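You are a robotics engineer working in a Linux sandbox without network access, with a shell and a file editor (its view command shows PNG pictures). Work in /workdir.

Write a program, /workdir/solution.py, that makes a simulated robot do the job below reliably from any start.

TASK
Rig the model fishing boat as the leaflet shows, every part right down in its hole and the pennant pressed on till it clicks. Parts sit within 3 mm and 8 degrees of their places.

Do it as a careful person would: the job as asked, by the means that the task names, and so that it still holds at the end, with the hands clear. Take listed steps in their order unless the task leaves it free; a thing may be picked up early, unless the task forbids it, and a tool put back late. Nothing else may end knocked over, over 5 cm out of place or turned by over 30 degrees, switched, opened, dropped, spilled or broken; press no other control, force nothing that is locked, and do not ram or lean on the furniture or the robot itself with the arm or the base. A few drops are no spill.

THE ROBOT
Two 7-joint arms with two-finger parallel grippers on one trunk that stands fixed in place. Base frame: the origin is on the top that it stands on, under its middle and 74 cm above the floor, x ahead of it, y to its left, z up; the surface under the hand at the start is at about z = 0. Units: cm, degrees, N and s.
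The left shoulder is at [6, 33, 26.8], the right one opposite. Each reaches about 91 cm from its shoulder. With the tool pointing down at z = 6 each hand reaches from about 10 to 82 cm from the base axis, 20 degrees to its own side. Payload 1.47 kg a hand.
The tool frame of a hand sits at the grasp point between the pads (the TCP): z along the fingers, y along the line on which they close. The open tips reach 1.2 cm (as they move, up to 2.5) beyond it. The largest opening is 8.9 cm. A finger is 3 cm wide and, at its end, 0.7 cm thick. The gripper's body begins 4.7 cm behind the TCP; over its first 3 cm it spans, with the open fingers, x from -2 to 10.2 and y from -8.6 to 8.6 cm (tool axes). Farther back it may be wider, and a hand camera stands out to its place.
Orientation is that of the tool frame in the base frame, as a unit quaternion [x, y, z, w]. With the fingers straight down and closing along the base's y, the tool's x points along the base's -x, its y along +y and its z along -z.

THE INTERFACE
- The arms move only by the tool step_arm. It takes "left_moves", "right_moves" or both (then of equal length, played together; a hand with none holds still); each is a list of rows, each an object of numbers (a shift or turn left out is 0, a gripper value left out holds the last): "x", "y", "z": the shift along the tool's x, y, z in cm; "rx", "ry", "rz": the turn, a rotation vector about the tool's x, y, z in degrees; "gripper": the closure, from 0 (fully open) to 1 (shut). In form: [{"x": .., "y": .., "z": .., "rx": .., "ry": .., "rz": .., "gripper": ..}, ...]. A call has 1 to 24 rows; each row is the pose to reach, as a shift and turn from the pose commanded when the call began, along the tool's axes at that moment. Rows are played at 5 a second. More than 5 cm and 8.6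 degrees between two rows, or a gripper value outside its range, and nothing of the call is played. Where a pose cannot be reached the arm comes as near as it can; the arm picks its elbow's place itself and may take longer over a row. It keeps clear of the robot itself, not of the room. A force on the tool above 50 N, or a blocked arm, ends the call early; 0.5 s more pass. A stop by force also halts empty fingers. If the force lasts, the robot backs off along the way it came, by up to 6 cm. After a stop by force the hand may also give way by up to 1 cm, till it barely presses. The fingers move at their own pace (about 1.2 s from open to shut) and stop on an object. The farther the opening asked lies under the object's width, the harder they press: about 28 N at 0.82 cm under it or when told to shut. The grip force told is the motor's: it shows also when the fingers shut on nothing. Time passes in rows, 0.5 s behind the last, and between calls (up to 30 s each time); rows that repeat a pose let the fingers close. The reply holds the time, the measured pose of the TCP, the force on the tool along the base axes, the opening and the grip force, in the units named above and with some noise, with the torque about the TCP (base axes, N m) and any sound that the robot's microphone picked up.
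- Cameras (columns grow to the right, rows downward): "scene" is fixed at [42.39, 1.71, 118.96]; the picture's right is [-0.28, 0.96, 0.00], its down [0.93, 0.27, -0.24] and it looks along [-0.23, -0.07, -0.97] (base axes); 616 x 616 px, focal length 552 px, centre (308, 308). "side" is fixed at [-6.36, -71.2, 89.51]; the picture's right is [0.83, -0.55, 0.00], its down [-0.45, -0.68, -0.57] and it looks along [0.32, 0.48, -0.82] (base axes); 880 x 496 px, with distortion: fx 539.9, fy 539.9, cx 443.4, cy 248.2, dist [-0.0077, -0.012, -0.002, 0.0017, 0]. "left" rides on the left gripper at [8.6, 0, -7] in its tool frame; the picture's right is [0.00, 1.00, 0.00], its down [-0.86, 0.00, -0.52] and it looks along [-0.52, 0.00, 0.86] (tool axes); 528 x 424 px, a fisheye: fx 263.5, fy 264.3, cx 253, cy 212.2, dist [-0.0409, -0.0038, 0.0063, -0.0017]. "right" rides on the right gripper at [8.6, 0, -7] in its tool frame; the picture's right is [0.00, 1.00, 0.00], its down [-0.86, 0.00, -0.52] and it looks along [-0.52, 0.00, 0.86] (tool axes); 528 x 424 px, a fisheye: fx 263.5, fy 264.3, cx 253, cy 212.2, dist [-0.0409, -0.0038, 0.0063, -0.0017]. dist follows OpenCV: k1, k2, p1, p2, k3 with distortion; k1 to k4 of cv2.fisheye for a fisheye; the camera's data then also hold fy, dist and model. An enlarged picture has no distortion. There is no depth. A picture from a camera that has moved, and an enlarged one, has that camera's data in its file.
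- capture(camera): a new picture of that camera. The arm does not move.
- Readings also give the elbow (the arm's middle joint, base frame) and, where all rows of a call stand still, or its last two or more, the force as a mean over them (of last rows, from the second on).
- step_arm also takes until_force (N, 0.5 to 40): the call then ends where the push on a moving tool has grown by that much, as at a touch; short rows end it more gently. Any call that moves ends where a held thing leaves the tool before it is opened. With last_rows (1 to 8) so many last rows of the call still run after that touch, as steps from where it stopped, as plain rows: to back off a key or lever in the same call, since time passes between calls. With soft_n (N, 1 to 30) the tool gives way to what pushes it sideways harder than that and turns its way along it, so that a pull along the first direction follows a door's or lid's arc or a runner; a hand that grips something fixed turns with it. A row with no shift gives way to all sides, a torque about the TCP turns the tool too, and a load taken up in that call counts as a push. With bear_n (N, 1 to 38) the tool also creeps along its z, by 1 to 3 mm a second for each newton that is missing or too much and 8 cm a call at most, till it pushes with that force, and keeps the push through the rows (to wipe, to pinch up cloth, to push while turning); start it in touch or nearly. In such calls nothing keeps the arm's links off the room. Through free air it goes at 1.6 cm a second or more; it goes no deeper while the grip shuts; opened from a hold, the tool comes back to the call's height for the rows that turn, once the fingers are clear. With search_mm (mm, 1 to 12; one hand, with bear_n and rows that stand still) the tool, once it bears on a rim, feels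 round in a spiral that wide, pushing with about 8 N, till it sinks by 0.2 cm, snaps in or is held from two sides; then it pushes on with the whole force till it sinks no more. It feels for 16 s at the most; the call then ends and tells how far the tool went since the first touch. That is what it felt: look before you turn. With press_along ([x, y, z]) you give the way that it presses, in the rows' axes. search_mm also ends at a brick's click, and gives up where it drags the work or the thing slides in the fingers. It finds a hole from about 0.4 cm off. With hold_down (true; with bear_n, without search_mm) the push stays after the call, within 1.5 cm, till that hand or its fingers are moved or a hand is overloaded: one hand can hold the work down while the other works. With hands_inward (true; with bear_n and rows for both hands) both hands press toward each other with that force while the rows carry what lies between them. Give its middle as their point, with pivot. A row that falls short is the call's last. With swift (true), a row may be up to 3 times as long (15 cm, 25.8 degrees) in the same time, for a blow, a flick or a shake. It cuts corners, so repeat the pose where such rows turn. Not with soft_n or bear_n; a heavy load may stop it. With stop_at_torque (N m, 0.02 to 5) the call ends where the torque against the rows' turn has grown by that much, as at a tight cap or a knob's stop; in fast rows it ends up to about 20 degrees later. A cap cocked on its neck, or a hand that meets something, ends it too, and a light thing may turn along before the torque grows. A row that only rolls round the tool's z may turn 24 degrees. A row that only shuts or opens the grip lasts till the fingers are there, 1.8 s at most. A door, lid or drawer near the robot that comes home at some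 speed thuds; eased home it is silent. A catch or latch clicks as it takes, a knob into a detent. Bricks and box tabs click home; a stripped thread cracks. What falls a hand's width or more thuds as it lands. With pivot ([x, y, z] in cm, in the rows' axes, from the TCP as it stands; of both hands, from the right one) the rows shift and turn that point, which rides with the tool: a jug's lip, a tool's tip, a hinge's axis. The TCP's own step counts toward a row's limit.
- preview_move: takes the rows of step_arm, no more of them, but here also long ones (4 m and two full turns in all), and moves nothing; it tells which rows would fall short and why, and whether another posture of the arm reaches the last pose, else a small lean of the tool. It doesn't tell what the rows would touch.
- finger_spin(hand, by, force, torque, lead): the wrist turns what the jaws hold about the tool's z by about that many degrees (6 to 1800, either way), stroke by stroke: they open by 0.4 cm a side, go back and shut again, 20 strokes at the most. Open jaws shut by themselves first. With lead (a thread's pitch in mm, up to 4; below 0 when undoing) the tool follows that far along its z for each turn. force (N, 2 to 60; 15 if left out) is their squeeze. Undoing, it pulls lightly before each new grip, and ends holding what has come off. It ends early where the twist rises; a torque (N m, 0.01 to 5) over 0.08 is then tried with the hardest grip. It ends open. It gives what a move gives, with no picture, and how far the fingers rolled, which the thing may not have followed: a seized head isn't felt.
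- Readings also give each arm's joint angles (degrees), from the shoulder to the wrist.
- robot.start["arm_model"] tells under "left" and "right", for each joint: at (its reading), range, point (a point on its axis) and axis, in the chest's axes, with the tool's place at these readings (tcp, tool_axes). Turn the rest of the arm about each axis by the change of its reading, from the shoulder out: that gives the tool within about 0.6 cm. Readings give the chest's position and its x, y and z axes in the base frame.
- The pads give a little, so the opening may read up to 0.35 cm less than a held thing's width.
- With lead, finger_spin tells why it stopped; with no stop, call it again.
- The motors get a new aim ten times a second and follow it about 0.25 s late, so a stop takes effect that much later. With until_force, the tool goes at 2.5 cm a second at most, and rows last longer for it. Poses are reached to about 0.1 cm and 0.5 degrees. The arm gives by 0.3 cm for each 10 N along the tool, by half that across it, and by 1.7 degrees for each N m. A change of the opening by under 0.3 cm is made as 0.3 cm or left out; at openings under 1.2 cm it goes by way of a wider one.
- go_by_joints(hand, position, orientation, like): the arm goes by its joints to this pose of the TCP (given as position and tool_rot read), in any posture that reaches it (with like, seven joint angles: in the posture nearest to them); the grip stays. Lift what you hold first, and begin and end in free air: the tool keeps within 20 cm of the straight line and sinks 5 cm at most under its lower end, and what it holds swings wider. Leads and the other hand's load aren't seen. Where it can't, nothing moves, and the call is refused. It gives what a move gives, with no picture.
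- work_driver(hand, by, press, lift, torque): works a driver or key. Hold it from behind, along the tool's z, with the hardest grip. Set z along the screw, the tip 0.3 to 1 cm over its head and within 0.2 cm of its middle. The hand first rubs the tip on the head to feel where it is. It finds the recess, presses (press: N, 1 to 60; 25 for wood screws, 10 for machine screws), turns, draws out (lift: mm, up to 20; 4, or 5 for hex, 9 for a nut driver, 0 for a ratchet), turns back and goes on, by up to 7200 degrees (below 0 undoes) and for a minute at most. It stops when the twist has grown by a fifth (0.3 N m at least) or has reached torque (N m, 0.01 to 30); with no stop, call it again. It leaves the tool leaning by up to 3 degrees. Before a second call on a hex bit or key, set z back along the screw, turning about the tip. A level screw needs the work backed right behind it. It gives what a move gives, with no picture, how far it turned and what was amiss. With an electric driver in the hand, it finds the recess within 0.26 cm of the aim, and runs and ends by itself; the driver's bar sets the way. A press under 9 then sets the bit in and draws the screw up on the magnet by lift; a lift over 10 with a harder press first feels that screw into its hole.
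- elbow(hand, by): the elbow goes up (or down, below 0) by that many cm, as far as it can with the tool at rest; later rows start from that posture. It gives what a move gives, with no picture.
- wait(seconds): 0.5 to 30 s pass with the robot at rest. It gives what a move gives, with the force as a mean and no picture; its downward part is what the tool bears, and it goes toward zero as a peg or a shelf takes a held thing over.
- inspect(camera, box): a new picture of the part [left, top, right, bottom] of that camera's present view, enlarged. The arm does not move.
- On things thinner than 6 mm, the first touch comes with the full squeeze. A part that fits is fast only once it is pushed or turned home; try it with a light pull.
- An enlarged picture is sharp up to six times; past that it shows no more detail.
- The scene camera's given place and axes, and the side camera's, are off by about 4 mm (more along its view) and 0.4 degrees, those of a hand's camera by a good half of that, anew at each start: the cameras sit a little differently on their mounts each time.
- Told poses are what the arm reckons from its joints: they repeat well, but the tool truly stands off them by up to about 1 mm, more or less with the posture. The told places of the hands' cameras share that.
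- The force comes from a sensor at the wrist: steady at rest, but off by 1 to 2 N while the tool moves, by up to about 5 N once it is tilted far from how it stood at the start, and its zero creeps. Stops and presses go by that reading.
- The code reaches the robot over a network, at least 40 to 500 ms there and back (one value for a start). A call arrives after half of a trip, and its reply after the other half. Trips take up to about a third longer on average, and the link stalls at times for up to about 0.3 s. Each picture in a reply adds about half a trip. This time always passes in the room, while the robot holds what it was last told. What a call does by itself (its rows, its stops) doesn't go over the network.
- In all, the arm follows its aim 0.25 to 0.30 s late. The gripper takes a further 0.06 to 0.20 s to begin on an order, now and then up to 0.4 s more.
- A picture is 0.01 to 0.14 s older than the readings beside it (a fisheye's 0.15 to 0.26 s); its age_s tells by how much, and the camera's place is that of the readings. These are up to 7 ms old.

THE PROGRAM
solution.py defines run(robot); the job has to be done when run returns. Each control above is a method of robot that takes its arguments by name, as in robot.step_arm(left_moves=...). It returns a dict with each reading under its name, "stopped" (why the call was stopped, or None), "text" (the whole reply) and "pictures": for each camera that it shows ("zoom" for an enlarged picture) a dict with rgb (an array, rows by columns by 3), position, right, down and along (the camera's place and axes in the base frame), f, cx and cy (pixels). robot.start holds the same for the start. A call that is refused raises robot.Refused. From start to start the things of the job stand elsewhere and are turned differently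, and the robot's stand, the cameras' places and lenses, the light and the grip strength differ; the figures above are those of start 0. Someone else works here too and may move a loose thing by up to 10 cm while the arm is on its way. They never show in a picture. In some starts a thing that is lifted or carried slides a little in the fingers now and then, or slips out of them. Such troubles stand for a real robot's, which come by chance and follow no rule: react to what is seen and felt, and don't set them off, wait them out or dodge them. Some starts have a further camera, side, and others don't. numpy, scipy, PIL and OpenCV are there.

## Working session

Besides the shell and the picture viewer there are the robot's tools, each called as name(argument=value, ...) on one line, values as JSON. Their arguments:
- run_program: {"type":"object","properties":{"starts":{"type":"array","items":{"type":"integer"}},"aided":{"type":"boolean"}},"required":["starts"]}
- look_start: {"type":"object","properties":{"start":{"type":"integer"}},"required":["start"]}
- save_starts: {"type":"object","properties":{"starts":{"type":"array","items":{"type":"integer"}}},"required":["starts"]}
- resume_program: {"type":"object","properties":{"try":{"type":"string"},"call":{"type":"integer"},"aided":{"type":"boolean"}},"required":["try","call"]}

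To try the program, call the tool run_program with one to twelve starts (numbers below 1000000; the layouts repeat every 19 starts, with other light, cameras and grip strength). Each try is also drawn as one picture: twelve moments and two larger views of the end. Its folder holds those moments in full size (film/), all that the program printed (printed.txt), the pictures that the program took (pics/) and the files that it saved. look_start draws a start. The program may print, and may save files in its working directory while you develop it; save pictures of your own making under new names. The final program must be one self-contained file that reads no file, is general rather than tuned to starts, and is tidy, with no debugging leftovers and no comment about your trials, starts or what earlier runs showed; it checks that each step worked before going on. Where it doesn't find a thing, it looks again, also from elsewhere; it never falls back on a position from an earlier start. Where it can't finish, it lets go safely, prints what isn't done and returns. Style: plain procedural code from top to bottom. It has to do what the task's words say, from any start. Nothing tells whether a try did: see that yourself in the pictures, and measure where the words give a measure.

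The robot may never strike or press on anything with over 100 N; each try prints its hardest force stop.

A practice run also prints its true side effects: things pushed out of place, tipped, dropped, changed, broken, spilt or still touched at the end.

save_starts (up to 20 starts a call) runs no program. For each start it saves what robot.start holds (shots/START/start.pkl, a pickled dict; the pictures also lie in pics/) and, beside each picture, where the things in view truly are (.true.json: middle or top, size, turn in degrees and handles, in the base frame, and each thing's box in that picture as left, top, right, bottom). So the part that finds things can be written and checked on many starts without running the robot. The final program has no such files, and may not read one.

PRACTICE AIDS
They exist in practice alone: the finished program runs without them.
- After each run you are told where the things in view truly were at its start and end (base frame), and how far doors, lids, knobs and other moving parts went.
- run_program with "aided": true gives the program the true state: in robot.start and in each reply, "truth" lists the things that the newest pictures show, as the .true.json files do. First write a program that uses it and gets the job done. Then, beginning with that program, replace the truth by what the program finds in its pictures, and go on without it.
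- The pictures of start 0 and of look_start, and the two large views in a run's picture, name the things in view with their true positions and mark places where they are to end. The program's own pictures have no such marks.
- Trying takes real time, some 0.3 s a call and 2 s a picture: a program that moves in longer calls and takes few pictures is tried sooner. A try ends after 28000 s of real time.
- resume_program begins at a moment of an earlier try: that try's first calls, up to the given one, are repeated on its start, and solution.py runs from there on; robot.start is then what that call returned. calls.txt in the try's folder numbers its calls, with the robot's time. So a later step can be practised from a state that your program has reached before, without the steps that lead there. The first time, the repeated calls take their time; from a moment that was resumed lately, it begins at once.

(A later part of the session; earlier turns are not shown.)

```bash
cd /workdir && cat src/c_arms.py src/d_motion.py
```

```text
# ---------------------------------------------------------------- the arms and the room they need

HANDS = ("left", "right")
OTHER = {"left": "right", "right": "left"}
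MIRROR = {"left": np.array([1.0, -1, 1]), "right": np.ones(3)}
WIDEST = 8.87
CAMERA = pose((8.6, 0, -7), turn(EY, -31.15) @ turn(EZ, 90))
TO_CAMERA = np.array([0.6, 0, -0.8])    # from the finger tips

# The right arm stretched upright, from its shoulder; the left one is its mirror image.
JOINTS = np.array([(0, 0, 0), (0, 0, 0), (0, 0, 0), (5.25, 0, 29.3),
                   (-2.5, 0, 63.55), (-2.5, 0, 63.55), (-10.1, 0, 88.23)])
LOWEST = np.array([-163, -104, -163, 40, -163, -83, -160])
HIGHEST = np.array([163, 106, 163, 174, 163, 166, 160])
PARKED = np.array([-150.0, -8, 80, 84, 0, 90, 0])
# Balls that cover the links: link, x, y, z, radius.
LINK_BALLS = np.array([
    (1, 0, 7, 0, 5.8), (1, 0, 8, 6, 5), (1, 0, 7, 11, 5.5), (1, 0, 1, 11, 5.5), (1, 0, 0, 17, 4.8),
    (2, 1, 0, 23, 4.8), (2, 5.25, 3, 29.3, 5.3), (2, 5.25, -2, 29.3, 5),
    (3, 5.25, -7, 29.3, 5.3), (3, 1, -8, 33, 4.5), (3, -2.5, -6.5, 37, 5), (3, -2.5, 0, 38, 5),
    (3, -2.5, 0, 43, 4.6), (4, -2.5, 0, 48, 4.6), (4, -2.5, -4, 53, 4), (4, -2.5, -6, 58, 3.8),
    (4, -2.5, -4.5, 63.5, 4.6), (5, -2.5, 1.5, 63.5, 4.8), (5, -9.5, 0, 59.5, 4.3),
    (5, -10.1, 0, 65, 4.3)])
UPPER_ARM, FOREARM, WRIST, HAND, PALM = slice(0, 5), slice(5, 15), slice(15, None), slice(21, None), slice(21, 22)
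FOOT_BALLS = np.array([(0, 0, -25, 6.8), (0, 0, -19, 5.4), (0, 0, -13, 5.4), (0, 0, -7, 5.4), (0, 0, 0, 5.7)])
POST_BALLS = np.array([(0, 0, 3, 5.5), (0, 0, 9, 5.5), (4, 0, 10, 3), (-7, 0, 10, 5), (-9.5, 1, 79, 8)]
                      + [(0.5 - 0.207 * z, 0, z, 3) for z in range(14, 76, 3)])

now = {}       # the robot, its newest reply, and what is known about each hand
places = {}    # the pose of each thing that has been found and is not in a hand


def tip_reach(width):
    """How far the finger tips stand beyond the TCP at that opening."""
    return np.sqrt(5.5 ** 2 - (width / 2 - 0.89) ** 2) - 2.9


def both_sides(balls):
    return np.vstack([balls, np.multiply(balls, (1, -1, 1, 1))])


def rough_hand(width):
    """A few large balls that cover the gripper, in the tool frame."""
    y, z = width / 2, tip_reach(width)
    body = [(0, 0, -18, 4.8), (0, 0, -12.5, 4.5), (9.2, 0, -8.4, 2.2), (6, 0, -10.8, 2.4)]
    side = [(0, y + 0.4, z - 1.4, 1.9), (0, y + 0.9, z - 4, 2), (0, 3.2 + 0.35 * width, z - 7, 2.5),
            (0, 2.2, -7.6, 3.3)]
    return np.vstack([body, both_sides(side)])


def fine_hand(width):
    """Many small balls that follow the fingers closely and the rest of the gripper with room to spare."""
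    y, z = width / 2, tip_reach(width)
    side = [(x, y + 0.33, z - 0.33 - 0.7 * i, 0.33) for x in np.linspace(-1.27, 1.27, 5) for i in range(6)]
    side += [(x, y + out, z - 0.12, 0.17) for x in (-1.48, 1.48) for out in (0.1, 0.58)]
    side += [(x, y + 0.8, z - 1.35 - 0.9 * i, 0.58) for x in (-0.3, 0.3) for i in range(4)]
    for x in (-0.9, 0.9):
        side += [(x, y + 1.2, z - 4.7, 1.15), (x, y + 2.7, z - 6.1, 1.6)]
        side += [(x, across, -6.1, 2.25) for across in (0.7, 2.2, 3.7)]
    side += [(0, 3.8 + 0.35 * width, z - 7.2, 2.3), (0, 2.2, -9, 3.6)]
    body = [(0, 0, -18, 5.4), (0, 0, -15, 5), (0, 0, -12, 4.9),
            (9.3, 0, -8.3, 2.5), (7.3, 0, -10, 2.4), (5.2, 0, -11.3, 2.4)]
    return np.vstack([body, both_sides(side)])


def hinge(degrees, joint):
    """Rotation matrices for angles of a joint; the even joints turn about z, the odd ones about y."""
    c, s = np.cos(np.radians(degrees)), np.sin(np.radians(degrees))
    i, j, k = (2, 0, 1) if joint % 2 else (0, 1, 2)
    axes = np.zeros((len(c), 3, 3))
    axes[:, i, i], axes[:, j, j], axes[:, j, i], axes[:, i, j], axes[:, k, k] = c, c, s, -s, 1
    return axes


def link_frames(hand, postures):
    """Axes (mirrored for the left arm) and joint points of all links in each posture."""
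    postures = np.atleast_2d(postures)
    axes, points = np.empty((len(postures), 7, 3, 3)), np.empty((len(postures), 7, 3))
    frame, point = np.diag(MIRROR[hand]), now[hand]["shoulder"]
    for joint in range(7):
        point = point + frame @ (JOINTS[joint] - JOINTS[max(joint - 1, 0)])
        frame = frame @ hinge(postures[:, joint], joint)
        axes[:, joint], points[:, joint] = frame, point
    return axes, points


def tool_at(hand, posture):
    axes, points = link_frames(hand, posture)
    return pose(points[0, 6], axes[0, 6] * MIRROR[hand] * (-1, -1, 1))


def postures_for(hand, T):
    """A spread of the postures within the joints' range that put the tool at T."""
    roll = np.tile(np.arange(-160.0, 161, 5), 2)
    flange = MIRROR[hand][:, None] * T[:3, :3] * MIRROR[hand] * (-1, -1, 1)
    last = flange @ hinge(-roll, 6)
    wrist = MIRROR[hand] * (T[:3, 3] - now[hand]["shoulder"]) - last @ (JOINTS[6] - JOINTS[5])
    upper, fore = JOINTS[3], JOINTS[4] - JOINTS[3]
    bend = ((wrist ** 2).sum(1) - upper @ upper - fore @ fore) / (2 * np.sqrt((upper @ upper) * (fore @ fore)))
    elbow = np.degrees(np.arccos(bend.clip(-1, 1)) + np.arccos(unit(upper) @ unit(fore)))
    before = -fore - upper @ hinge(elbow, 3)
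    after = -np.einsum("nji,nj->ni", last, wrist)
    sine = -after[:, 1] / before[:, 0]
    swing = np.arcsin(sine.clip(-1, 1))
    swing[len(roll) // 2:] = np.pi - swing[len(roll) // 2:]
    nod = np.arctan2(before[:, 0] * np.cos(swing), before[:, 2]) - np.arctan2(after[:, 0], after[:, 2])
    outer = np.column_stack([elbow, np.degrees(swing), np.degrees(nod), roll])
    ball = last @ (hinge(outer[:, 0], 3) @ hinge(outer[:, 1], 4) @ hinge(outer[:, 2], 5)).transpose(0, 2, 1)
    inner = np.degrees([np.arctan2(ball[:, 1, 2], ball[:, 0, 2]), np.arccos(ball[:, 2, 2].clip(-1, 1)),
                        np.arctan2(ball[:, 2, 1], -ball[:, 2, 0])]).T
    found = np.hstack([inner, outer])[(abs(bend) < 1) & (abs(sine) < 1)]
    found = np.vstack([found, found * (1, -1, 1, 1, 1, 1, 1) + (180, 0, 180, 0, 0, 0, 0)])
    found = (found + 180) % 360 - 180
    return found[in_range(found)]


def in_range(postures):
    return ((postures >= LOWEST) & (postures <= HIGHEST)).all(-1)


def strain(postures):
    """How awkward postures are: twisted, or near the end of a joint's range."""
    share = (2 * postures - LOWEST - HIGHEST) / (HIGHEST - LOWEST)
    return 0.6 * (share ** 10).sum(-1) + share ** 2 @ (0.5, 0.1, 0.9, 0, 0.9, 0.1, 0.1)


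def follow(hand, posture, poses):
    """The postures through which the arm follows the poses with the least motion, or None."""
    way = []
    for T in poses:
        for _ in range(8):
            axes, points = (value[0] for value in link_frames(hand, posture))
            tool = axes[6] * MIRROR[hand] * (-1, -1, 1)
            error = np.r_[(T[:3, 3] - points[6]) / 30, cv2.Rodrigues(T[:3, :3] @ tool.T)[0].ravel()]
            if error @ error < 1e-5:
                break
            spins = np.array([axes[j, :, 1] if j % 2 else axes[j, :, 2] for j in range(7)]) * MIRROR[hand][1]
            rates = np.vstack([np.cross(spins, points[6] - points).T / 30, spins.T])
            posture = posture + np.degrees(rates.T @ np.linalg.solve(rates @ rates.T + 1e-4 * np.eye(6), error))
        if error @ error >= 1e-5 or not in_range(posture):
            return None
        way.append(posture)
    return np.array(way)


def arm_balls(hand, postures, tool_balls):
    """Centres (posture, ball, xyz) and radii of the balls of the links and of the tool."""
    axes, points = link_frames(hand, postures)
    link = np.r_[LINK_BALLS[:, 0].astype(int), np.full(len(tool_balls), 6)]
    local = np.vstack([LINK_BALLS[:, 1:4] - JOINTS[link[:len(LINK_BALLS)]],
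                       tool_balls[:, :3] * MIRROR[hand] * (-1, -1, 1)])
    centres = np.einsum("nbij,bj->nbi", axes[:, link], local) + points[:, link]
    return centres, np.r_[LINK_BALLS[:, 4], tool_balls[:, 3]]


def ball_gaps(centres, radii, other_centres, other_radii):
    """For each posture, the least gap between two sets of balls."""
    squares = ((centres ** 2).sum(-1)[..., None] + (other_centres ** 2).sum(-1)[..., None, :]
               - 2 * centres @ np.swapaxes(other_centres, -1, -2))
    return (np.sqrt(abs(squares)) - radii[:, None] - other_radii).min((-1, -2))


def robot_gaps(hand, centres, radii, other_arm):
    """For each posture, the least gap to the post, to the other arm and within the arm itself."""
    own_foot, other_foot = (FOOT_BALLS + np.r_[now[side]["shoulder"], 0] for side in (hand, OTHER[hand]))
    fixed, feet = np.vstack([POST_BALLS, other_foot, other_arm]), np.vstack([own_foot[:4], other_foot])
    return np.min([ball_gaps(centres, radii, fixed[:, :3], fixed[:, 3]),
                   ball_gaps(centres[:, PALM], radii[PALM] + 1.7, feet[:, :3], feet[:, 3]),
                   ball_gaps(centres[:, WRIST], radii[WRIST], own_foot[:, :3], own_foot[:, 3]),
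                   ball_gaps(centres[:, WRIST], radii[WRIST], centres[:, UPPER_ARM], radii[UPPER_ARM]),
                   ball_gaps(centres[:, HAND], radii[HAND], centres[:, FOREARM], radii[FOREARM])], axis=0)


def room_gaps(room, centres, radii, enough=5.0):
    """For each set of balls, the least gap (up to enough) to the things and the table."""
    gaps = centres[..., 2] - radii - room["floor"]
    for group in (radii < 1, radii >= 1):
        if group.any():
            far = room["tree"].query(centres[..., group, :], distance_upper_bound=radii[group].max() + enough)[0]
            gaps[..., group] = np.minimum(gaps[..., group], far - radii[group])
    return np.minimum(gaps.min(-1) - room.get("spare", 0), enough)


def free_gaps(hand, postures, tool_balls, room, other_arm, enough=5.0):
    """For each posture, the least gap of the whole arm to anything."""
    centres, radii = arm_balls(hand, postures, tool_balls)
    moving = slice(FOREARM.start, None)
    return np.minimum(room_gaps(room, centres[:, moving], radii[moving], enough),
                      robot_gaps(hand, centres, radii, other_arm))


def find_way(hand, first, last, tool_balls, room, other_arm, direct):
    """Postures from first to last between which the joints may turn evenly, or None."""
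    chance = now["chance"]
    ends = free_gaps(hand, [first, last], tool_balls, room, other_arm) - 0.3
    for count, margin in ((0, 3), (150, 3), (400, 2), (800, 1.2)):
        share, raised = chance.random((2, count, 1))
        nodes = first + (last - first) * (1.4 * share - 0.2).clip(0, 1)
        nodes[:, 1::2] += ((-25, 50, 0) - nodes[:, 1::2]) * raised ** 2
        nodes += chance.normal(size=(count, 7)) * chance.random((count, 1)) * (10 + count / 15)
        nodes = np.vstack([first, last, nodes[in_range(nodes)]])
        keep = free_gaps(hand, nodes, tool_balls, room, other_arm) > margin + 1
        keep[:2] = True
        nodes = nodes[keep][:200]
        lengths = np.linalg.norm((nodes[:, None] - nodes) * (1, 1.5, 1, 1.2, 0.6, 0.6, 0.25), axis=2) + 10
        tools = link_frames(hand, nodes)[1][:, 6]
        lengths += 4 * np.linalg.norm((tools[:, None] - tools) * (1, 1, 2), axis=2)
        lengths[:2, :2] *= direct
        for _ in range(1 + count):
            before = dijkstra(lengths, indices=1, return_predecessors=True)[1]
            if before[0] < 0:
                break
            route = [0]
            while route[-1] != 1:
                route.append(before[route[-1]])
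            for a, b in zip(route, route[1:]):
                steps = np.linspace(nodes[a], nodes[b], int(abs(nodes[a] - nodes[b]).max() / 2) + 2)
                eased = [gap + 0.1 * abs(steps - end).max(1) for gap, end in zip(ends, (first, last))]
                needed = np.minimum(np.min(eased, axis=0), margin)
                if (free_gaps(hand, steps, tool_balls, room, other_arm, margin) < needed).any():
                    lengths[a, b] = lengths[b, a] = 0
                    lengths[[a, b]] *= 1.08
                    lengths[:, [a, b]] *= 1.08
                    break
            else:
                return nodes[route]
    return None


# ---------------------------------------------------------------- moving

TALLEST = 27.0    # the arms stay above this height until they have seen what stands on the table


class Trouble(Exception):
    """A step did not work."""


class OutOfReach(Trouble):
    """An arm cannot get to where it is wanted."""


def note_readings(reply):
    for hand in HANDS:
        axes = Rotation.from_quat(reply[hand + "_tool_rot"]).as_matrix()
        now[hand].update(tool=pose(reply[hand + "_position"], axes),
                         posture=np.array(reply[hand + "_joint angles"]),
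                         width=float(np.clip(reply[hand + "_grip_width"], 0, WIDEST)),
                         force=np.array(reply[hand + "_wrist_force"]))
    now["heard"] += str(reply.get("heard", ""))
    hand = holder()
    if hand and ("left the tool" in (reply["stopped"] or "") or now[hand]["width"] < 0.4 * now[hand]["bite"] - 0.1):
        name = lose(hand)
        set_opening(hand, now[hand]["bite"] + RELEASE)
        raise Trouble(f"the {name} has slipped out")
    return reply


def holder():
    return next((hand for hand in HANDS if now[hand]["holds"]), None)


def held_pose(hand):
    return now[hand]["tool"] @ now[hand]["hold"]


def lose(hand):
    """Note that the hand no longer has its part, and where that was; gives its name."""
    arm = now[hand]
    name = arm["holds"]
    now["lost"][name] = held_pose(hand)
    arm.update(holds=None, hold=None)
    return name


def begin(robot):
    places.clear()
    now.clear()
    now.update(robot=robot, chance=np.random.default_rng(0), floor=TALLEST, heard="",
               seated={}, lost={}, laid=set(), troubles=[])
    for hand in HANDS:
        shoulder = np.add(robot.start["chest position"], robot.start["arm_model"][hand]["point"][0])
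        now[hand] = dict(shoulder=shoulder, camera=CAMERA, holds=None, hold=None, tried=[])
    note_readings(robot.start)


def step(hand, rows, **options):
    return note_readings(now["robot"].step_arm(**{hand + "_moves": rows}, **options))


def play(hand, poses, **options):
    """Move the tool through the poses, one in each row."""
    ways = inverse(now[hand]["tool"]) @ np.array(poses)
    rows = np.hstack([ways[:, :3, 3], turn_vector(ways[:, :3, :3])]).tolist()
    return step(hand, [dict(zip(("x", "y", "z", "rx", "ry", "rz"), row)) for row in rows], **options)


def move(hand, goal, stride=2.5, **options):
    """Move the tool straight to the goal, by at most a stride in each row."""
    way = inverse(now[hand]["tool"]) @ goal
    count = int(np.clip(np.ceil(max(np.linalg.norm(way[:3, 3]) / stride, turn_angle(way) / 6)), 1, 24))
    change = np.r_[way[:3, 3], np.radians(turn_vector(way[:3, :3]))]
    return play(hand, [now[hand]["tool"] @ twist(change * (i + 1) / count) for i in range(count)], **options)


def set_opening(hand, width):
    return step(hand, [{"gripper": float(np.clip(1 - width / WIDEST, 0, 1))}] * 2)


def room_without(*names, **more):
    """What the arms must keep off: the table, all things but those named, and any more that are given."""
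    crusts = [apply(T, SHAPES[kind(name)]["crust"]) for name, T in {**places, **more}.items() if name not in names]
    return dict(tree=cKDTree(np.vstack(crusts + [POST_BALLS[:1, :3]]), balanced_tree=False), floor=now["floor"])


def gripper_poses(hand, tool=None, wider=0.0):
    """The poses of the fingers and the palm, as they are or with the tool elsewhere and opened wider."""
    tool, width = now[hand]["tool"] if tool is None else tool, now[hand]["width"] + wider
    finger = pose((0, width / 2, tip_reach(width) - 0.1))
    return {f"palm {hand}": tool,
            **{f"finger {hand} {wider} {side}": tool @ pose(axes=turn(EZ, side)) @ finger for side in (0, 180)}}


def load_balls(name, hold):
    """Balls that cover a part at that pose in the hand."""
    centres = thin(SHAPES[kind(name)]["crust"], 1.6)
    return np.column_stack([apply(hold, centres), np.full(len(centres), 0.8)])


def tool_balls(hand):
    arm = now[hand]
    balls = rough_hand(arm["width"])
    return np.vstack([balls, load_balls(arm["holds"], arm["hold"])]) if arm["holds"] else balls


def standing_arm(hand, posture=None):
    """The balls of an arm that stands still, where it is or in the posture given."""
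    centres, radii = arm_balls(hand, now[hand]["posture"] if posture is None else posture, tool_balls(hand))
    return np.column_stack([centres[0], radii])


def check_arrival(hand, reply):
    if reply["stopped"]:
        raise Trouble(f"the {hand} arm was stopped: {reply['stopped']}")


def is_safe_hop(hand, postures, room):
    """Whether one call keeps the tool near its line, and the elbow clear even if it takes the laziest posture."""
    a, b, c = tools = [tool_at(hand, posture) for posture in postures]
    if np.linalg.norm(b[:3, 3] - (a[:3, 3] + c[:3, 3]) / 2) > 12 or b[2, 3] < min(a[2, 3], c[2, 3]) - 2.5:
        return False
    lazy = follow(hand, postures[0], tools)
    centres, radii = arm_balls(hand, [*postures, postures[0] if lazy is None else lazy[-1]], np.empty((0, 4)))
    gap = room_gaps(room, centres[1:3, FOREARM.start:], radii[FOREARM.start:], 14).min()
    return gap == 14 or np.linalg.norm(centres[3] - centres[2], axis=1).max() < max(gap - 2, 1.5)


def swing(hand, first, last, room):
    """Turn the joints evenly from the first posture to the last, in safe hops."""
    middle, goal = first + (last - first) * now["chance"].uniform(0.4, 0.6), tool_at(hand, last)
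    if is_safe_hop(hand, [first, middle, last], room):
        check_arrival(hand, note_readings(now["robot"].go_by_joints(
            hand=hand, position=goal[:3, 3].tolist(), like=last.tolist(),
            orientation=Rotation.from_matrix(goal[:3, :3]).as_quat().tolist())))
    else:
        swing(hand, first, middle, room)
        swing(hand, middle, last, room)


def trace(hand, posture, room, other_arm):
    """Lead the tool some way toward where that posture has it, if the arm can follow it freely."""
    arm, poses = now[hand], [now[hand]["tool"]]
    for between in np.linspace(arm["posture"], posture, 200):
        if not is_near(tool_at(hand, between), poses[-1], 3, 5):
            poses.append(tool_at(hand, between))
    poses = [*poses, tool_at(hand, posture)][:25]
    postures = follow(hand, arm["posture"], poses)
    if postures is not None:
        gaps = free_gaps(hand, postures, tool_balls(hand), room, other_arm)
        if gaps.min() > min(1, gaps[0] - 0.3):
            check_arrival(hand, play(hand, poses[1:]))


def travel(hand, posture):
    """Take the arm to that posture by a free way; where the robot refuses one, in rows or by another."""
    arm, room, other_arm = now[hand], room_without(), standing_arm(OTHER[hand])
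    for refusals in range(10):
        there = is_near(arm["tool"], tool_at(hand, posture), 0.7, 1)
        if there and abs(arm["posture"] - posture).max() < 1 + 8 * refusals:
            return
        way = find_way(hand, arm["posture"], posture, tool_balls(hand), room, other_arm, refusals % 3 < 2)
        if way is None:
            break
        try:
            for first, last in zip(way, way[1:]):
                swing(hand, first, last, room)
            return
        except now["robot"].Refused:
            trace(hand, last, room, other_arm)
    raise OutOfReach(f"the {hand} arm finds no way")


def is_parked(hand):
    return abs(now[hand]["posture"] - PARKED).max() < 10


def park(hand):
    if not is_parked(hand):
        travel(hand, PARKED)


def go(hand, posture):
    """Take the arm to the posture, after clearing the other away unless that holds out a part."""
    if holder() != OTHER[hand]:
        park(OTHER[hand])
    travel(hand, posture)
```

```bash
cd /workdir && cat cx.sh; grep -n "REFUSED\|Trouble\|^>" runs/039_start95/printed.txt | cut -c1-230 | head -90
```

```text
# cx.sh RUN.START regex [before [after]]: context of a log line
grep -m${5:-1} -B${3:-5} -A${4:-1} -E "$2" runs/$(printf %03d ${1%.*})_start${1#*.}/printed.txt | sed "s/{'until_force': \([0-9]*\)}/u\1/; s/ step//" | tr -s ' ' | cut -c1-125; echo
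3:> take_stock [2s]
28:> install rudder [172s]
30:> take rudder [175s]
43:> insert right [215s]
62:> install tiller [256s]
64:> take tiller [257s]
76:> insert left [284s]
97:> install deckhouse [324s]
98:> locate deckhouse [325s]
107:> take deckhouse [338s]
115:> insert left [355s]
132:> install hatch [392s]
133:> locate hatch [392s]
141:> take hatch [404s]
155:> insert right [428s]
190:> install cask [497s]
191:> locate cask [497s]
206:> take cask [518s]
218:> insert right [553s]
221:  REFUSED go_by_joints it found no way ther right [50.0, -40.0, -28.0, 145.0, 109.0, -43.0, 28.0] [39.0, -32.0, -4.0, 142.0, 68.0, -1.0, 28.0] [-145.0, -5.0, 78.0, 84.0, -3.0, 90.0, 2.0]
223:  REFUSED go_by_joints it found no way ther right [144.0, -41.0, -66.0, 112.0, 126.0, -52.0, -79.0] [82.0, -30.0, -17.0, 125.0, 68.0, 4.0, -26.0] [-145.0, -5.0, 78.0, 84.0, -3.0, 90.0, 2.0]
226:  REFUSED go_by_joints it found no way ther right [105.0, -36.0, -33.0, 125.0, 86.0, -19.0, -43.0] [72.0, -29.0, -8.0, 130.0, 57.0, 11.0, -16.0] [-145.0, -5.0, 78.0, 84.0, -3.0, 90.0, 2.0]
227:  REFUSED go_by_joints it found no way ther right [105.0, -36.0, -33.0, 125.0, 86.0, -19.0, -43.0] [63.0, -27.0, -1.0, 132.0, 48.0, 21.0, -8.0] [-145.0, -5.0, 78.0, 84.0, -3.0, 90.0, 2.0]
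228:  REFUSED go_by_joints it found no way ther right [105.0, -36.0, -33.0, 125.0, 86.0, -19.0, -43.0] [64.0, -27.0, -2.0, 131.0, 49.0, 20.0, -9.0] [-145.0, -5.0, 78.0, 84.0, -3.0, 90.0, 2.0]
229:  REFUSED go_by_joints it found no way ther right [105.0, -36.0, -33.0, 125.0, 86.0, -19.0, -43.0] [72.0, -30.0, -8.0, 131.0, 54.0, 14.0, -16.0] [-145.0, -5.0, 78.0, 84.0, -3.0, 90.0, 2.0]
230:  REFUSED go_by_joints it found no way ther right [105.0, -36.0, -33.0, 125.0, 86.0, -19.0, -43.0] [65.0, -28.0, -3.0, 131.0, 50.0, 18.0, -10.0] [-145.0, -5.0, 78.0, 84.0, -3.0, 90.0, 2.0]
231:  REFUSED go_by_joints it found no way ther right [105.0, -36.0, -33.0, 125.0, 86.0, -19.0, -43.0] [72.0, -29.0, -7.0, 130.0, 56.0, 12.0, -15.0] [-145.0, -5.0, 78.0, 84.0, -3.0, 90.0, 2.0]
233:  REFUSED go_by_joints it found no way ther right [100.0, -34.0, -29.0, 126.0, 91.0, -17.0, -45.0] [63.0, -27.0, -0.0, 132.0, 49.0, 19.0, -8.0] [-145.0, -5.0, 78.0, 84.0, -3.0, 90.0, 2.0]
234:  REFUSED go_by_joints it found no way ther right [100.0, -34.0, -29.0, 126.0, 91.0, -17.0, -45.0] [61.0, -27.0, 1.0, 132.0, 50.0, 21.0, -9.0] [-145.0, -5.0, 78.0, 84.0, -3.0, 90.0, 2.0]
235:Trouble: the right arm finds no way.
236:> insert right [574s]
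237:  REFUSED go_by_joints it found no way ther right [100.0, -34.0, -29.0, 126.0, 91.0, -17.0, -45.0] [62.0, -27.0, 0.0, 131.0, 52.0, 20.0, -10.0] [-145.0, -5.0, 78.0, 84.0, -3.0, 90.0, 2.0]
238:  REFUSED go_by_joints it found no way ther right [100.0, -34.0, -29.0, 126.0, 91.0, -17.0, -45.0] [55.0, -26.0, 5.0, 132.0, 45.0, 27.0, -4.0] [-145.0, -5.0, 78.0, 84.0, -3.0, 90.0, 2.0]
239:  REFUSED go_by_joints it found no way ther right [100.0, -34.0, -29.0, 126.0, 91.0, -17.0, -45.0] [60.0, -27.0, 2.0, 132.0, 50.0, 21.0, -9.0] [-145.0, -5.0, 78.0, 84.0, -3.0, 90.0, 2.0]
240:  REFUSED go_by_joints it found no way ther right [100.0, -34.0, -29.0, 126.0, 91.0, -17.0, -45.0] [54.0, -25.0, 6.0, 133.0, 44.0, 28.0, -3.0] [-145.0, -5.0, 78.0, 84.0, -3.0, 90.0, 2.0]
241:  REFUSED go_by_joints it found no way ther right [100.0, -34.0, -29.0, 126.0, 91.0, -17.0, -45.0] [54.0, -25.0, 6.0, 133.0, 44.0, 28.0, -3.0] [-145.0, -5.0, 78.0, 84.0, -3.0, 90.0, 2.0]
243:  REFUSED go_by_joints it found no way ther right [95.0, -32.0, -26.0, 126.0, 90.0, -17.0, -45.0] [67.0, -27.0, -4.0, 131.0, 57.0, 14.0, -16.0] [-145.0, -5.0, 78.0, 84.0, -3.0, 90.0, 2.0]
244:  REFUSED go_by_joints it found no way ther right [95.0, -32.0, -26.0, 126.0, 90.0, -17.0, -45.0] [62.0, -26.0, -0.0, 131.0, 55.0, 17.0, -13.0] [-145.0, -5.0, 78.0, 84.0, -3.0, 90.0, 2.0]
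245:  REFUSED go_by_joints it found no way ther right [95.0, -32.0, -26.0, 126.0, 90.0, -17.0, -45.0] [58.0, -25.0, 3.0, 132.0, 50.0, 22.0, -9.0] [-145.0, -5.0, 78.0, 84.0, -3.0, 90.0, 2.0]
246:  REFUSED go_by_joints it found no way ther right [95.0, -32.0, -26.0, 126.0, 90.0, -17.0, -45.0] [46.0, -31.0, 2.0, 139.0, 49.0, 27.0, -15.0] [-145.0, -5.0, 78.0, 84.0, -3.0, 90.0, 2.0]
248:  REFUSED go_by_joints it found no way ther right [140.0, -49.0, -52.0, 114.0, 120.0, -49.0, -107.0] [88.0, -36.0, -15.0, 124.0, 72.0, -1.0, -49.0] [-145.0, -5.0, 78.0, 84.0, -3.0, 90.0, 2.0]
249:Trouble: the right arm finds no way.
250:> insert right [584s]
251:  REFUSED go_by_joints it found no way ther right [140.0, -49.0, -52.0, 114.0, 120.0, -49.0, -107.0] [78.0, -33.0, -8.0, 126.0, 63.0, 8.0, -38.0] [-145.0, -5.0, 78.0, 84.0, -3.0, 90.0, 2.0]
252:  REFUSED go_by_joints it found no way ther right [140.0, -49.0, -52.0, 114.0, 120.0, -49.0, -107.0] [98.0, -38.0, -22.0, 122.0, 81.0, -10.0, -60.0] [-145.0, -5.0, 78.0, 84.0, -3.0, 90.0, 2.0]
253:  REFUSED go_by_joints it found no way ther right [140.0, -49.0, -52.0, 114.0, 120.0, -49.0, -107.0] [78.0, -33.0, -9.0, 122.0, 63.0, 6.0, -39.0] [-145.0, -5.0, 78.0, 84.0, -3.0, 90.0, 2.0]
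255:  REFUSED go_by_joints it found no way ther right [108.0, -40.0, -30.0, 119.0, 95.0, -20.0, -75.0] [76.0, -33.0, -7.0, 127.0, 61.0, 9.0, -36.0] [-145.0, -5.0, 78.0, 84.0, -3.0, 90.0, 2.0]
256:  REFUSED go_by_joints it found no way ther right [108.0, -40.0, -30.0, 119.0, 95.0, -20.0, -75.0] [72.0, -31.0, -4.0, 127.0, 60.0, 13.0, -33.0] [-145.0, -5.0, 78.0, 84.0, -3.0, 90.0, 2.0]
257:  REFUSED go_by_joints it found no way ther right [108.0, -40.0, -30.0, 119.0, 95.0, -20.0, -75.0] [66.0, -30.0, 0.0, 127.0, 53.0, 18.0, -24.0] [-145.0, -5.0, 78.0, 84.0, -3.0, 90.0, 2.0]
258:  REFUSED go_by_joints it found no way ther right [108.0, -40.0, -30.0, 119.0, 95.0, -20.0, -75.0] [64.0, -29.0, 1.0, 129.0, 52.0, 20.0, -24.0] [-145.0, -5.0, 78.0, 84.0, -3.0, 90.0, 2.0]
259:  REFUSED go_by_joints it found no way ther right [108.0, -40.0, -30.0, 119.0, 95.0, -20.0, -75.0] [62.0, -29.0, 2.0, 129.0, 51.0, 22.0, -22.0] [-145.0, -5.0, 78.0, 84.0, -3.0, 90.0, 2.0]
260:  REFUSED go_by_joints it found no way ther right [108.0, -40.0, -30.0, 119.0, 95.0, -20.0, -75.0] [63.0, -29.0, 1.0, 128.0, 51.0, 21.0, -23.0] [-145.0, -5.0, 78.0, 84.0, -3.0, 90.0, 2.0]
261:  REFUSED go_by_joints it found no way ther right [108.0, -40.0, -30.0, 119.0, 95.0, -20.0, -75.0] [69.0, -31.0, -2.0, 128.0, 57.0, 16.0, -29.0] [-145.0, -5.0, 78.0, 84.0, -3.0, 90.0, 2.0]
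262:Trouble: the right arm finds no way.
263:> insert right [591s]
264:  REFUSED go_by_joints it found no way ther right [108.0, -40.0, -30.0, 119.0, 95.0, -20.0, -75.0] [58.0, -28.0, 5.0, 130.0, 47.0, 26.0, -17.0] [-145.0, -5.0, 78.0, 84.0, -3.0, 90.0, 2.0]
265:  REFUSED go_by_joints it found no way ther right [108.0, -40.0, -30.0, 119.0, 95.0, -20.0, -75.0] [70.0, -31.0, -3.0, 127.0, 58.0, 15.0, -31.0] [-145.0, -5.0, 78.0, 84.0, -3.0, 90.0, 2.0]
266:  REFUSED go_by_joints it found no way ther right [108.0, -40.0, -30.0, 119.0, 95.0, -20.0, -75.0] [82.0, -34.0, -17.0, 129.0, 73.0, 2.0, -45.0] [-145.0, -5.0, 78.0, 84.0, -3.0, 90.0, 2.0]
268:  REFUSED go_by_joints it found no way ther right [123.0, -44.0, -37.0, 116.0, 104.0, -25.0, -92.0] [63.0, -29.0, 3.0, 129.0, 49.0, 24.0, -23.0] [-145.0, -5.0, 78.0, 84.0, -3.0, 90.0, 2.0]
269:  REFUSED go_by_joints it found no way ther right [123.0, -44.0, -37.0, 116.0, 104.0, -25.0, -92.0] [70.0, -31.0, -2.0, 127.0, 56.0, 18.0, -31.0] [-145.0, -5.0, 78.0, 84.0, -3.0, 90.0, 2.0]
270:  REFUSED go_by_joints it found no way ther right [123.0, -44.0, -37.0, 116.0, 104.0, -25.0, -92.0] [79.0, -33.0, -7.0, 126.0, 64.0, 11.0, -40.0] [-145.0, -5.0, 78.0, 84.0, -3.0, 90.0, 2.0]
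271:  REFUSED go_by_joints it found no way ther right [123.0, -44.0, -37.0, 116.0, 104.0, -25.0, -92.0] [66.0, -30.0, 1.0, 128.0, 52.0, 22.0, -26.0] [-145.0, -5.0, 78.0, 84.0, -3.0, 90.0, 2.0]
272:  REFUSED go_by_joints it found no way ther right [123.0, -44.0, -37.0, 116.0, 104.0, -25.0, -92.0] [69.0, -31.0, -0.0, 128.0, 54.0, 20.0, -29.0] [-145.0, -5.0, 78.0, 84.0, -3.0, 90.0, 2.0]
273:  REFUSED go_by_joints it found no way ther right [123.0, -44.0, -37.0, 116.0, 104.0, -25.0, -92.0] [69.0, -32.0, -1.0, 127.0, 55.0, 17.0, -30.0] [-145.0, -5.0, 78.0, 84.0, -3.0, 90.0, 2.0]
274:  REFUSED go_by_joints it found no way ther right [123.0, -44.0, -37.0, 116.0, 104.0, -25.0, -92.0] [64.0, -30.0, 2.0, 129.0, 50.0, 23.0, -24.0] [-145.0, -5.0, 78.0, 84.0, -3.0, 90.0, 2.0]
275:Trouble: the right arm finds no way.
276:> insert right [597s]
277:  REFUSED go_by_joints it found no way ther right [123.0, -44.0, -37.0, 116.0, 104.0, -25.0, -92.0] [82.0, -34.0, -9.0, 125.0, 66.0, 9.0, -44.0] [-145.0, -5.0, 78.0, 84.0, -3.0, 90.0, 2.0]
278:  REFUSED go_by_joints it found no way ther right [123.0, -44.0, -37.0, 116.0, 104.0, -25.0, -92.0] [73.0, -32.0, -3.0, 127.0, 58.0, 16.0, -34.0] [-145.0, -5.0, 78.0, 84.0, -3.0, 90.0, 2.0]
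279:  REFUSED go_by_joints it found no way ther right [123.0, -44.0, -37.0, 116.0, 104.0, -25.0, -92.0] [68.0, -30.0, -0.0, 127.0, 53.0, 21.0, -26.0] [-145.0, -5.0, 78.0, 84.0, -3.0, 90.0, 2.0]
280:  REFUSED go_by_joints it found no way ther right [123.0, -44.0, -37.0, 116.0, 104.0, -25.0, -92.0] [77.0, -33.0, -6.0, 126.0, 62.0, 13.0, -39.0] [-145.0, -5.0, 78.0, 84.0, -3.0, 90.0, 2.0]
281:  REFUSED go_by_joints it found no way ther right [123.0, -44.0, -37.0, 116.0, 104.0, -25.0, -92.0] [78.0, -33.0, -7.0, 126.0, 63.0, 12.0, -40.0] [-145.0, -5.0, 78.0, 84.0, -3.0, 90.0, 2.0]
282:  REFUSED go_by_joints it found no way ther right [123.0, -44.0, -37.0, 116.0, 104.0, -25.0, -92.0] [66.0, -30.0, 2.0, 127.0, 51.0, 22.0, -25.0] [-145.0, -5.0, 78.0, 84.0, -3.0, 90.0, 2.0]
283:  REFUSED go_by_joints it found no way ther right [123.0, -44.0, -37.0, 116.0, 104.0, -25.0, -92.0] [68.0, -31.0, -0.0, 128.0, 54.0, 20.0, -29.0] [-145.0, -5.0, 78.0, 84.0, -3.0, 90.0, 2.0]
284:  REFUSED go_by_joints it found no way ther right [123.0, -44.0, -37.0, 116.0, 104.0, -25.0, -92.0] [82.0, -34.0, -9.0, 125.0, 66.0, 9.0, -44.0] [-145.0, -5.0, 78.0, 84.0, -3.0, 90.0, 2.0]
285:  REFUSED go_by_joints it found no way ther right [123.0, -44.0, -37.0, 116.0, 104.0, -25.0, -92.0] [55.0, -29.0, 1.0, 130.0, 42.0, 26.0, -19.0] [-145.0, -5.0, 78.0, 84.0, -3.0, 90.0, 2.0]
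287:  REFUSED go_by_joints it found no way ther right [151.0, -44.0, -51.0, 101.0, 120.0, -51.0, -122.0] [88.0, -32.0, -11.0, 119.0, 67.0, 2.0, -50.0] [-145.0, -5.0, 78.0, 84.0, -3.0, 90.0, 2.0]
288:Trouble: the right arm finds no way.
289:Trouble: the cask would not go in.
290:> set_down right [607s]
292:  REFUSED go_by_joints it found no way ther right [126.0, -35.0, -44.0, 109.0, 110.0, -37.0, -102.0] [76.0, -31.0, -38.0, 124.0, 71.0, -2.0, -60.0] [-145.0, -5.0, 78.0, 84.0, -3.0, 90.0, 2.0]
294:  REFUSED go_by_joints it found no way ther right [93.0, -67.0, -63.0, 115.0, 123.0, -66.0, -120.0] [54.0, -38.0, -42.0, 123.0, 73.0, -22.0, -64.0] [-145.0, -5.0, 78.0, 84.0, -3.0, 90.0, 2.0]
296:  REFUSED go_by_joints it found no way ther right [114.0, -50.0, -84.0, 100.0, 116.0, -59.0, -122.0] [61.0, -25.0, -49.0, 115.0, 64.0, -14.0, -59.0] [-145.0, -5.0, 78.0, 84.0, -3.0, 90.0, 2.0]
298:  REFUSED go_by_joints it found no way ther right [121.0, -51.0, -93.0, 96.0, 118.0, -62.0, -122.0] [58.0, -22.0, -50.0, 116.0, 58.0, -9.0, -51.0] [-145.0, -5.0, 78.0, 84.0, -3.0, 90.0, 2.0]
```

```bash
cd /workdir && cat src/h_job.py
```

```text
# ---------------------------------------------------------------- measuring


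def is_long(name):
    return bool(SHAPES[kind(name)]["radius"] > 6)


def measure(name, guess, pictures, point, play, *wider_plays):
    """Match a standing thing anew, trusting the last picture most; its play is about the point, in base axes."""
    views = [view_of(picture, name) for picture in pictures]
    T, support = widening_fit(views, guess, pose(point), play, wider_plays)
    doubt = f"the {name} is not where it should be"
    if support < SURE - 0.05 * min(3, now["troubles"].count(doubt) + 2 * (name in now["seated"])):
        now["lost"][name] = guess
        raise Trouble(doubt)
    note_place(name, refine(views[-1:], T, pose(point), (0.06, 0.06, 0.01, 0.001, 0.001, 0.002))[0])


def measure_seat(name, pictures):
    """Match anew the hull or, for the part that goes on top of it, the mast if that is in sight."""
    if SEATS[name][0] == "mainsail" and len(outline(view_of(pictures[-1], "mainsail"), places["mainsail"])[0]) > 40:
        T = seats_of("mainsail")[0] @ now["seated"]["mainsail"]
        measure("mainsail", T, pictures, apply(T, 12 * EZ), (0.15, 0.15, 0.1, 0.008, 0.008, 0.02))
    else:
        T = places["hull"]
        level = pose(T[:3, 3] * (1, 1, 0), turn(EZ, np.degrees(np.arctan2(T[1, 0], T[0, 0])))) @ rest_poses("hull")[0]
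        measure("hull", level, pictures, seats_of(name)[0][:3, 3], (0.3, 0.3, 0.12, 0.001, 0.001, 0.02))


def portraits(hand):
    """A picture of the held part and, if it is long, one of its foot."""
    name, T = now[hand]["holds"], held_pose(hand)
    return [snap(hand, corners_of(name, T), 6)] + [snap(hand, T[:3, 3], 8) for _ in range(is_long(name))]


def bring_helper(hand, name, T):
    """Bring the other hand's camera to where it shows much of the part at T, and not as this hand's does."""
    body, target = SHAPES[kind(name)], middle_of(name, T)
    ways = lathe([(0.92, 0.4), (0.75, 0.66)], sides=12)
    ways = ways[ways @ unit((now[hand]["tool"] @ CAMERA - T)[:3, 3]) < 0.65]
    eyes = target + (27 + body["radius"]) * ways
    dots, normals = apply(T, body["dots"][:300]), body["dot_normals"][:300] @ T[:3, :3].T
    things = {**places, **gripper_poses(hand)}
    shown = np.array([(normals @ way).clip(0) @ (first_hits(eye, things, dots)[0] > 0.99)
                      for eye, way in zip(eyes, ways)])
    for share in (0.7, 0.35):
        if is_parked(OTHER[hand]):
            with contextlib.suppress(OutOfReach):
                look_from(eyes[shown >= share * shown.max()], target, [OTHER[hand]], False)


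def side_pictures(hand, name, T):
    """The part at T as the other hand sees it, if that stands by, squared with where it shows the boat."""
    if is_parked(OTHER[hand]):
        return []
    mark, point = "mainsail" if name == "pennant" else "hull", seats_of(name)[0][:3, 3]
    picture = snap(OTHER[hand], np.vstack([corners_of(name, T), point + box(12, 12, (-3, 0))]))
    seen, support = fit([view_of(picture, mark)], places[mark], pose(point), (0.25, 0.25, 0.25, 0.003, 0.003, 0.003))
    picture["camera"] = places[mark] @ inverse(seen) @ picture["camera"]
    return [picture] if support > SURE else []


def measure_hold(hand, hold):
    """See how the part lies in the fingers; it must not have slid from the hold that the plan counts on."""
    arm = now[hand]
    name = arm["holds"]
    views = [view_of(picture, name) for picture in portraits(hand) + side_pictures(hand, name, held_pose(hand))]
    pads = arm["tool"] @ pose((0, 0, tip_reach(arm["width"]) - 1))
    slides = np.outer((0.7, 1, 1, 2, 3, 1), (0.4, 0.04, 0.4, 0.015, 0.15, 0.06))
    T, support = widening_fit(views, arm["tool"] @ hold, pads, (0.2, 0.06, 0.2, 0.01, 0.02, 0.03), slides)
    arm["sure"] = support > SURE
    arm["hold"] = inverse(arm["tool"]) @ T
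    if not arm["sure"] or not is_near(inverse(arm["hold"]), inverse(hold), 0.4, 4):
        raise Trouble(f"the {name} has slid in the fingers")


def check_seated(hand, name):
    """Draw back from a part that should now sit in its place, and see how it does."""
    seat = nearest_seat(name, places[name])
    around = np.vstack([corners_of(name, seat), seat[:3, 3] + box(10, 10, 0)])
    pictures = [snap(hand, around)]
    back_off(hand)
    pictures.append(snap(hand, around))
    measure_seat(name, pictures)
    seat = nearest_seat(name, seat)
    pictures += side_pictures(hand, name, seat)
    measure(name, seat, pictures, seat[:3, 3], (0.05, 0.05, 0.05, 0.03, 0.03, 0.06), (0.2, 0.2, 0.8, 0.06, 0.06, 0.1))


# ---------------------------------------------------------------- taking and fitting parts

# Where a part is tried in turn, toward the camera and across that way, from where its seat is seen.
NUDGES = 0.14 * np.array([(0, 0), (0, 0), (1, 0), (-1, 0), (0, 1), (0, -1), (2, 0), (-2, 0),
                          (1, 1), (-1, -1), (1, -1), (-1, 1), (3, 0), (-3, 0)])


def glide(hand, goal, force=6):
    """Move straight to the goal through what should be free air."""
    stopped = move(hand, goal, 0.5, until_force=force)["stopped"]
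    if not is_near(now[hand]["tool"], goal, 0.3, 2):
        raise Trouble(f"the {hand} hand has met something" if stopped else f"the {hand} hand has fallen short")


def back_off(hand):
    """Draw the hand out into free air: upward with a load, else along its fingers."""
    arm, other, balls = now[hand], OTHER[hand], tool_balls(hand)
    room = room_without(**{now[other]["holds"]: held_pose(other), **gripper_poses(other)} if holder() == other else {})
    direction, wanted = (EZ, 4) if arm["holds"] else (-arm["tool"][:3, 2], 2.5)
    if hand_gaps(room, arm["tool"][None], balls, 3)[0] < 2:
        goal = leg(arm["tool"], direction, lambda poses: hand_gaps(room, poses, balls, wanted), wanted)[-1]
        check_arrival(hand, move(hand, goal, 0.5, until_force=20))


def take(name, plan):
    """Look at the part on the way in, grip it, and lift it clear or have the other hand let go of it."""
    hand, expected, grip = plan["hand"], places[name], inverse(plan["pick"]["hold"])
    arm = now[hand]
    rise, lean = (0.08, 0.004) if abs(expected[2, :3]).max() > 0.9999 else (0.2, 0.06)
    if in_slot(name) and SLOTS[name][0] == "sail_rack":
        rise, lean = 0.08, 0.03
    set_opening(hand, plan["width"] + plan["slack"])
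    go(hand, plan["pick"]["back"])
    pictures = []
    for _ in range(2):
        pictures.append(snap(hand, corners_of(name), 6))
        measure(name, expected, pictures, expected[:3, 3], (0.4, 0.4, rise, lean, lean, 0.1))
        if not is_near(places[name], expected, 1, 10):
            now["lost"][name] = places[name]
            raise Trouble(f"the {name} has moved")
        if not is_near(arm["tool"], places[name] @ grip, 0.15, 1.5):
            glide(hand, places[name] @ grip)
    set_opening(hand, 0)
    if abs(arm["width"] - plan["width"]) > 0.4:
        set_opening(hand, max(arm["width"], plan["width"]) + RELEASE)
        now["lost"][name] = places[name]
        raise Trouble(f"the fingers have not got the {name}")
    giver, now["heard"] = holder(), ""
    arm.update(holds=name, hold=inverse(arm["tool"]) @ places.pop(name), bite=arm["width"],
               sure=True, to_seat=bool(plan["put"]))
    if giver:
        now[giver].update(holds=None, hold=None)
        set_opening(giver, now[giver]["width"] + RELEASE)
    elif plan["pick"]["shift"].any():
        move(hand, shifted(arm["tool"], plan["pick"]["shift"]), 0.3, until_force=5)
    back_off(giver or hand)


def shove(name):
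    """Push a part that no grip reaches gently into the open, with the tips of the shut fingers."""
    now["lost"][name] = places[name]
    hand, put = plan_shove(name)
    behind = put["part"] @ inverse(put["hold"])
    set_opening(hand, 0)
    go(hand, put["back"])
    glide(hand, behind)
    move(hand, shifted(behind, put["shift"]), 0.5, until_force=3)
    now["lost"][name] = places[name] = now[hand]["tool"] @ put["hold"]
    move(hand, shifted(now[hand]["tool"], -0.5 * unit(put["shift"])))


def let_go(hand):
    arm = now[hand]
    places[arm["holds"]] = held_pose(hand)
    arm.update(holds=None, hold=None)
    set_opening(hand, arm["width"] + RELEASE)


def set_down(hand, put):
    """Lower the held part onto the table until it touches, and leave it there."""
    arm = now[hand]
    name = arm["holds"]
    go(hand, put["up"])
    if arm["sure"]:
        measure_hold(hand, put["hold"])
        glide(hand, shifted(put["part"], EZ) @ inverse(arm["hold"]))
    move(hand, shifted(put["part"], -1.4 * EZ) @ inverse(arm["hold"]), 0.1, until_force=3)
    let_go(hand)
    now["lost"][name] = places[name]
    now["laid"].add(name)
    back_off(hand)


def hover(hand, goal):
    """Bring the held part exactly to the goal; the arm ignores tiny steps, so each correction bobs."""
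    glide(hand, goal @ inverse(now[hand]["hold"]))
    for bob in (0.15, 0):
        miss = goal[:3, 3] - held_pose(hand)[:3, 3]
        if np.hypot(*miss[:2]) > 0.06:
            glide(hand, shifted(now[hand]["tool"], miss + bob * EZ))


def push(hand, seat, force):
    """Push the held part along the seat's axis till it meets that force; gives its height over the seat."""
    depth = (inverse(seat) @ held_pose(hand))[2, 3] + 0.3 + 0.04 * force
    move(hand, shifted(now[hand]["tool"], -depth * seat[:3, 2]), 0.1, until_force=force)
    return (inverse(seat) @ held_pose(hand))[2, 3]


def insert(hand, put):
    """Line the held part up with its seat by sight, push it right down and let it go."""
    arm = now[hand]
    name = arm["holds"]
    stroke = STROKES[kind(name)]

    def seat(height=0.0):
        return nearest_seat(name, put["part"]) @ pose(height * EZ)

    deep_enough = put["part"][2, 3] - seat()[2, 3] + 0.35
    go(hand, put["up"])
    measure_hold(hand, put["hold"])
    far = snap(hand, seat()[:3, 3], 18)
    measure_seat(name, [far])
    if not is_near(seat(), put["part"], 1.2, 6):
        raise Trouble("the boat has moved")
    above = seat(held_pose(hand)[2, 3] - seat()[2, 3]) @ inverse(arm["hold"])
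    if not is_near(arm["tool"], above, 0.25, 1.5):
        glide(hand, above)
    for tries, (toward, across) in enumerate(NUDGES):
        glide(hand, seat(stroke + 1.5) @ inverse(arm["hold"]))
        if tries == (0 if is_long(name) or name == "pennant" else 1):
            bring_helper(hand, name, held_pose(hand))
        near = snap(hand, seat()[:3, 3], 14)
        measure_seat(name, [snap(hand, seat()[:3, 3], 28) if tries else far, near])
        measure_hold(hand, put["hold"])
        way = unit((near["camera"] - seat())[:3, 3] * (1, 1, 0))
        hover(hand, shifted(seat(stroke + 0.25), toward * way + across * np.cross(EZ, way)))
        height = push(hand, seat(), 8)
        if 0.2 < height < stroke - 0.35:
            height = push(hand, seat(), 11)
        beside_mast = name == "pennant" and height < -0.13 and not has_clicked()
        if height < deep_enough and not beside_mast:
            measure_hold(hand, put["hold"])
            let_go(hand)
            check_seated(hand, name)
            return
    arm["to_seat"] = False
    raise Trouble(f"the {name} does not find its seat")


def press_home(name):
    """Press on the part with the tips of the shut fingers, harder and harder, until it clicks."""
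    hand, put = plan_press(name)
    set_opening(hand, 0)
    go(hand, put["back"])
    point = put["part"][:3, 3]
    measure(name, put["part"], [snap(hand, corners_of(name), 6)], point, (0.3, 0.3, 0.03, 0.004, 0.004, 0.03))
    touch = places[name] @ inverse(put["hold"])
    glide(hand, shifted(touch, 0.8 * EZ))
    move(hand, shifted(touch, -0.6 * EZ), 0.1, until_force=3)
    for _ in range(30):
        if has_clicked() or now[hand]["force"][2] > 41 or now[hand]["tool"][2, 3] < touch[2, 3] - 0.9:
            break
        move(hand, shifted(now[hand]["tool"], -0.18 * EZ), 0.1)
    move(hand, shifted(now[hand]["tool"], 3 * EZ), 0.3)
    check_seated(hand, name)


def has_clicked():
    return "snap" in now["heard"] or "click" in now["heard"]


def carry(name, plan):
    take(name, plan)
    if plan["put"]:
        insert(plan["hand"], plan["put"])


def move_on(hand):
    """Take a held part to its seat, or far enough in to drop home; failing that, to where it can be gripped anew."""
    arm = now[hand]
    name = arm["holds"]
    seats = seats_of(name) if arm["sure"] and arm["to_seat"] else []
    upright = [rest for rest in rest_poses(name) if rest[2, 2] > 0.9]
    if put := best_station(hand, seats) or best_station(hand, [shifted(T, 0.4 * EZ) for T in seats]):
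        insert(hand, put)
    elif put := best_station(hand, resting_places(name, upright)):
        set_down(hand, put)
    elif plan := arm["sure"] and (plan_pass(hand, seats_of(name)) or name in now["laid"] and plan_pass(hand, [])):
        go(hand, plan["offer"])
        measure_hold(hand, arm["hold"])
        places[name] = held_pose(hand)
        carry(name, plan)
    else:
        set_down(hand, plan_rest(hand))


def install(name):
    """Bring one part to its seat, going on from wherever a trouble leaves it."""
    troubles = now["troubles"] = []
    while now["lost"] or not is_home(name) or name == "pennant" and not has_clicked():
        if len(troubles) > 30 or any(troubles[-1:]) and troubles[-5:] == troubles[-1:] * 5:
            raise Trouble(f"the {name} would not go in")
        troubles.append(attempt(next_step, name))
        for hand in HANDS:
            now[hand]["tried"].append(now[hand]["tool"])
    for hand in HANDS:
        now[hand]["tried"].clear()
    now["seated"][name] = pose(axes=(inverse(seats_of(name)[0]) @ places[name])[:3, :3])    # how it leans there


def clear_hands():
    """Draw both hands out into free air, an empty one first."""
    for hand in HANDS:
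        places.pop(now[hand]["holds"], None)
        now["lost"].pop(now[hand]["holds"], None)
    for hand in sorted(HANDS, key=lambda hand: hand == holder()):
        back_off(hand)


def next_step(name):
    clear_hands()
    for thing in list(now["lost"]):
        locate(thing)
        del now["lost"][thing]
    if holder():
        move_on(holder())
    elif is_home(name):
        if name == "pennant" and not has_clicked():
            press_home(name)
    elif plan := plan_way(name, 0) or plan_way(name, -0.2):
        carry(name, plan)
    else:
        shove(name)


def attempt(action, *arguments):
    """Do the action; tells what went wrong, if anything did."""
    try:
        action(*arguments)
    except Exception as trouble:
        print(f"Trouble: {trouble}.")
        return str(trouble) or repr(trouble)
    return None


def withdraw(hand):
    """Put down what the hand still holds, on a free spot or else right below, and take it clear of the work."""
    attempt(clear_hands)
    if now[hand]["holds"]:
        now[hand]["sure"] = False
        attempt(lambda: set_down(hand, plan_rest(hand)))
    if now[hand]["holds"]:
        move(hand, shifted(now[hand]["tool"], -now[hand]["tool"][2, 3] * EZ), until_force=3)
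        let_go(hand)
        back_off(hand)
    park(hand)


def rig():
    for hand in HANDS:
        tool = now[hand]["tool"]
        move(hand, shifted(tool, max(0, 40 - tool[2, 3]) * EZ), 4)
    take_stock()
    for name in SEATS:
        if name in FITTINGS:
            now["lost"][name] = places[name]
        install(name)


def run(robot):
    begin(robot)
    attempt(rig)
    for hand in HANDS * 3:
        attempt(withdraw, hand)
    missing = [name for name in SEATS if name not in now["seated"]]
    print(f"Not done: {', '.join(missing)}." if missing else "The boat is rigged.")
```

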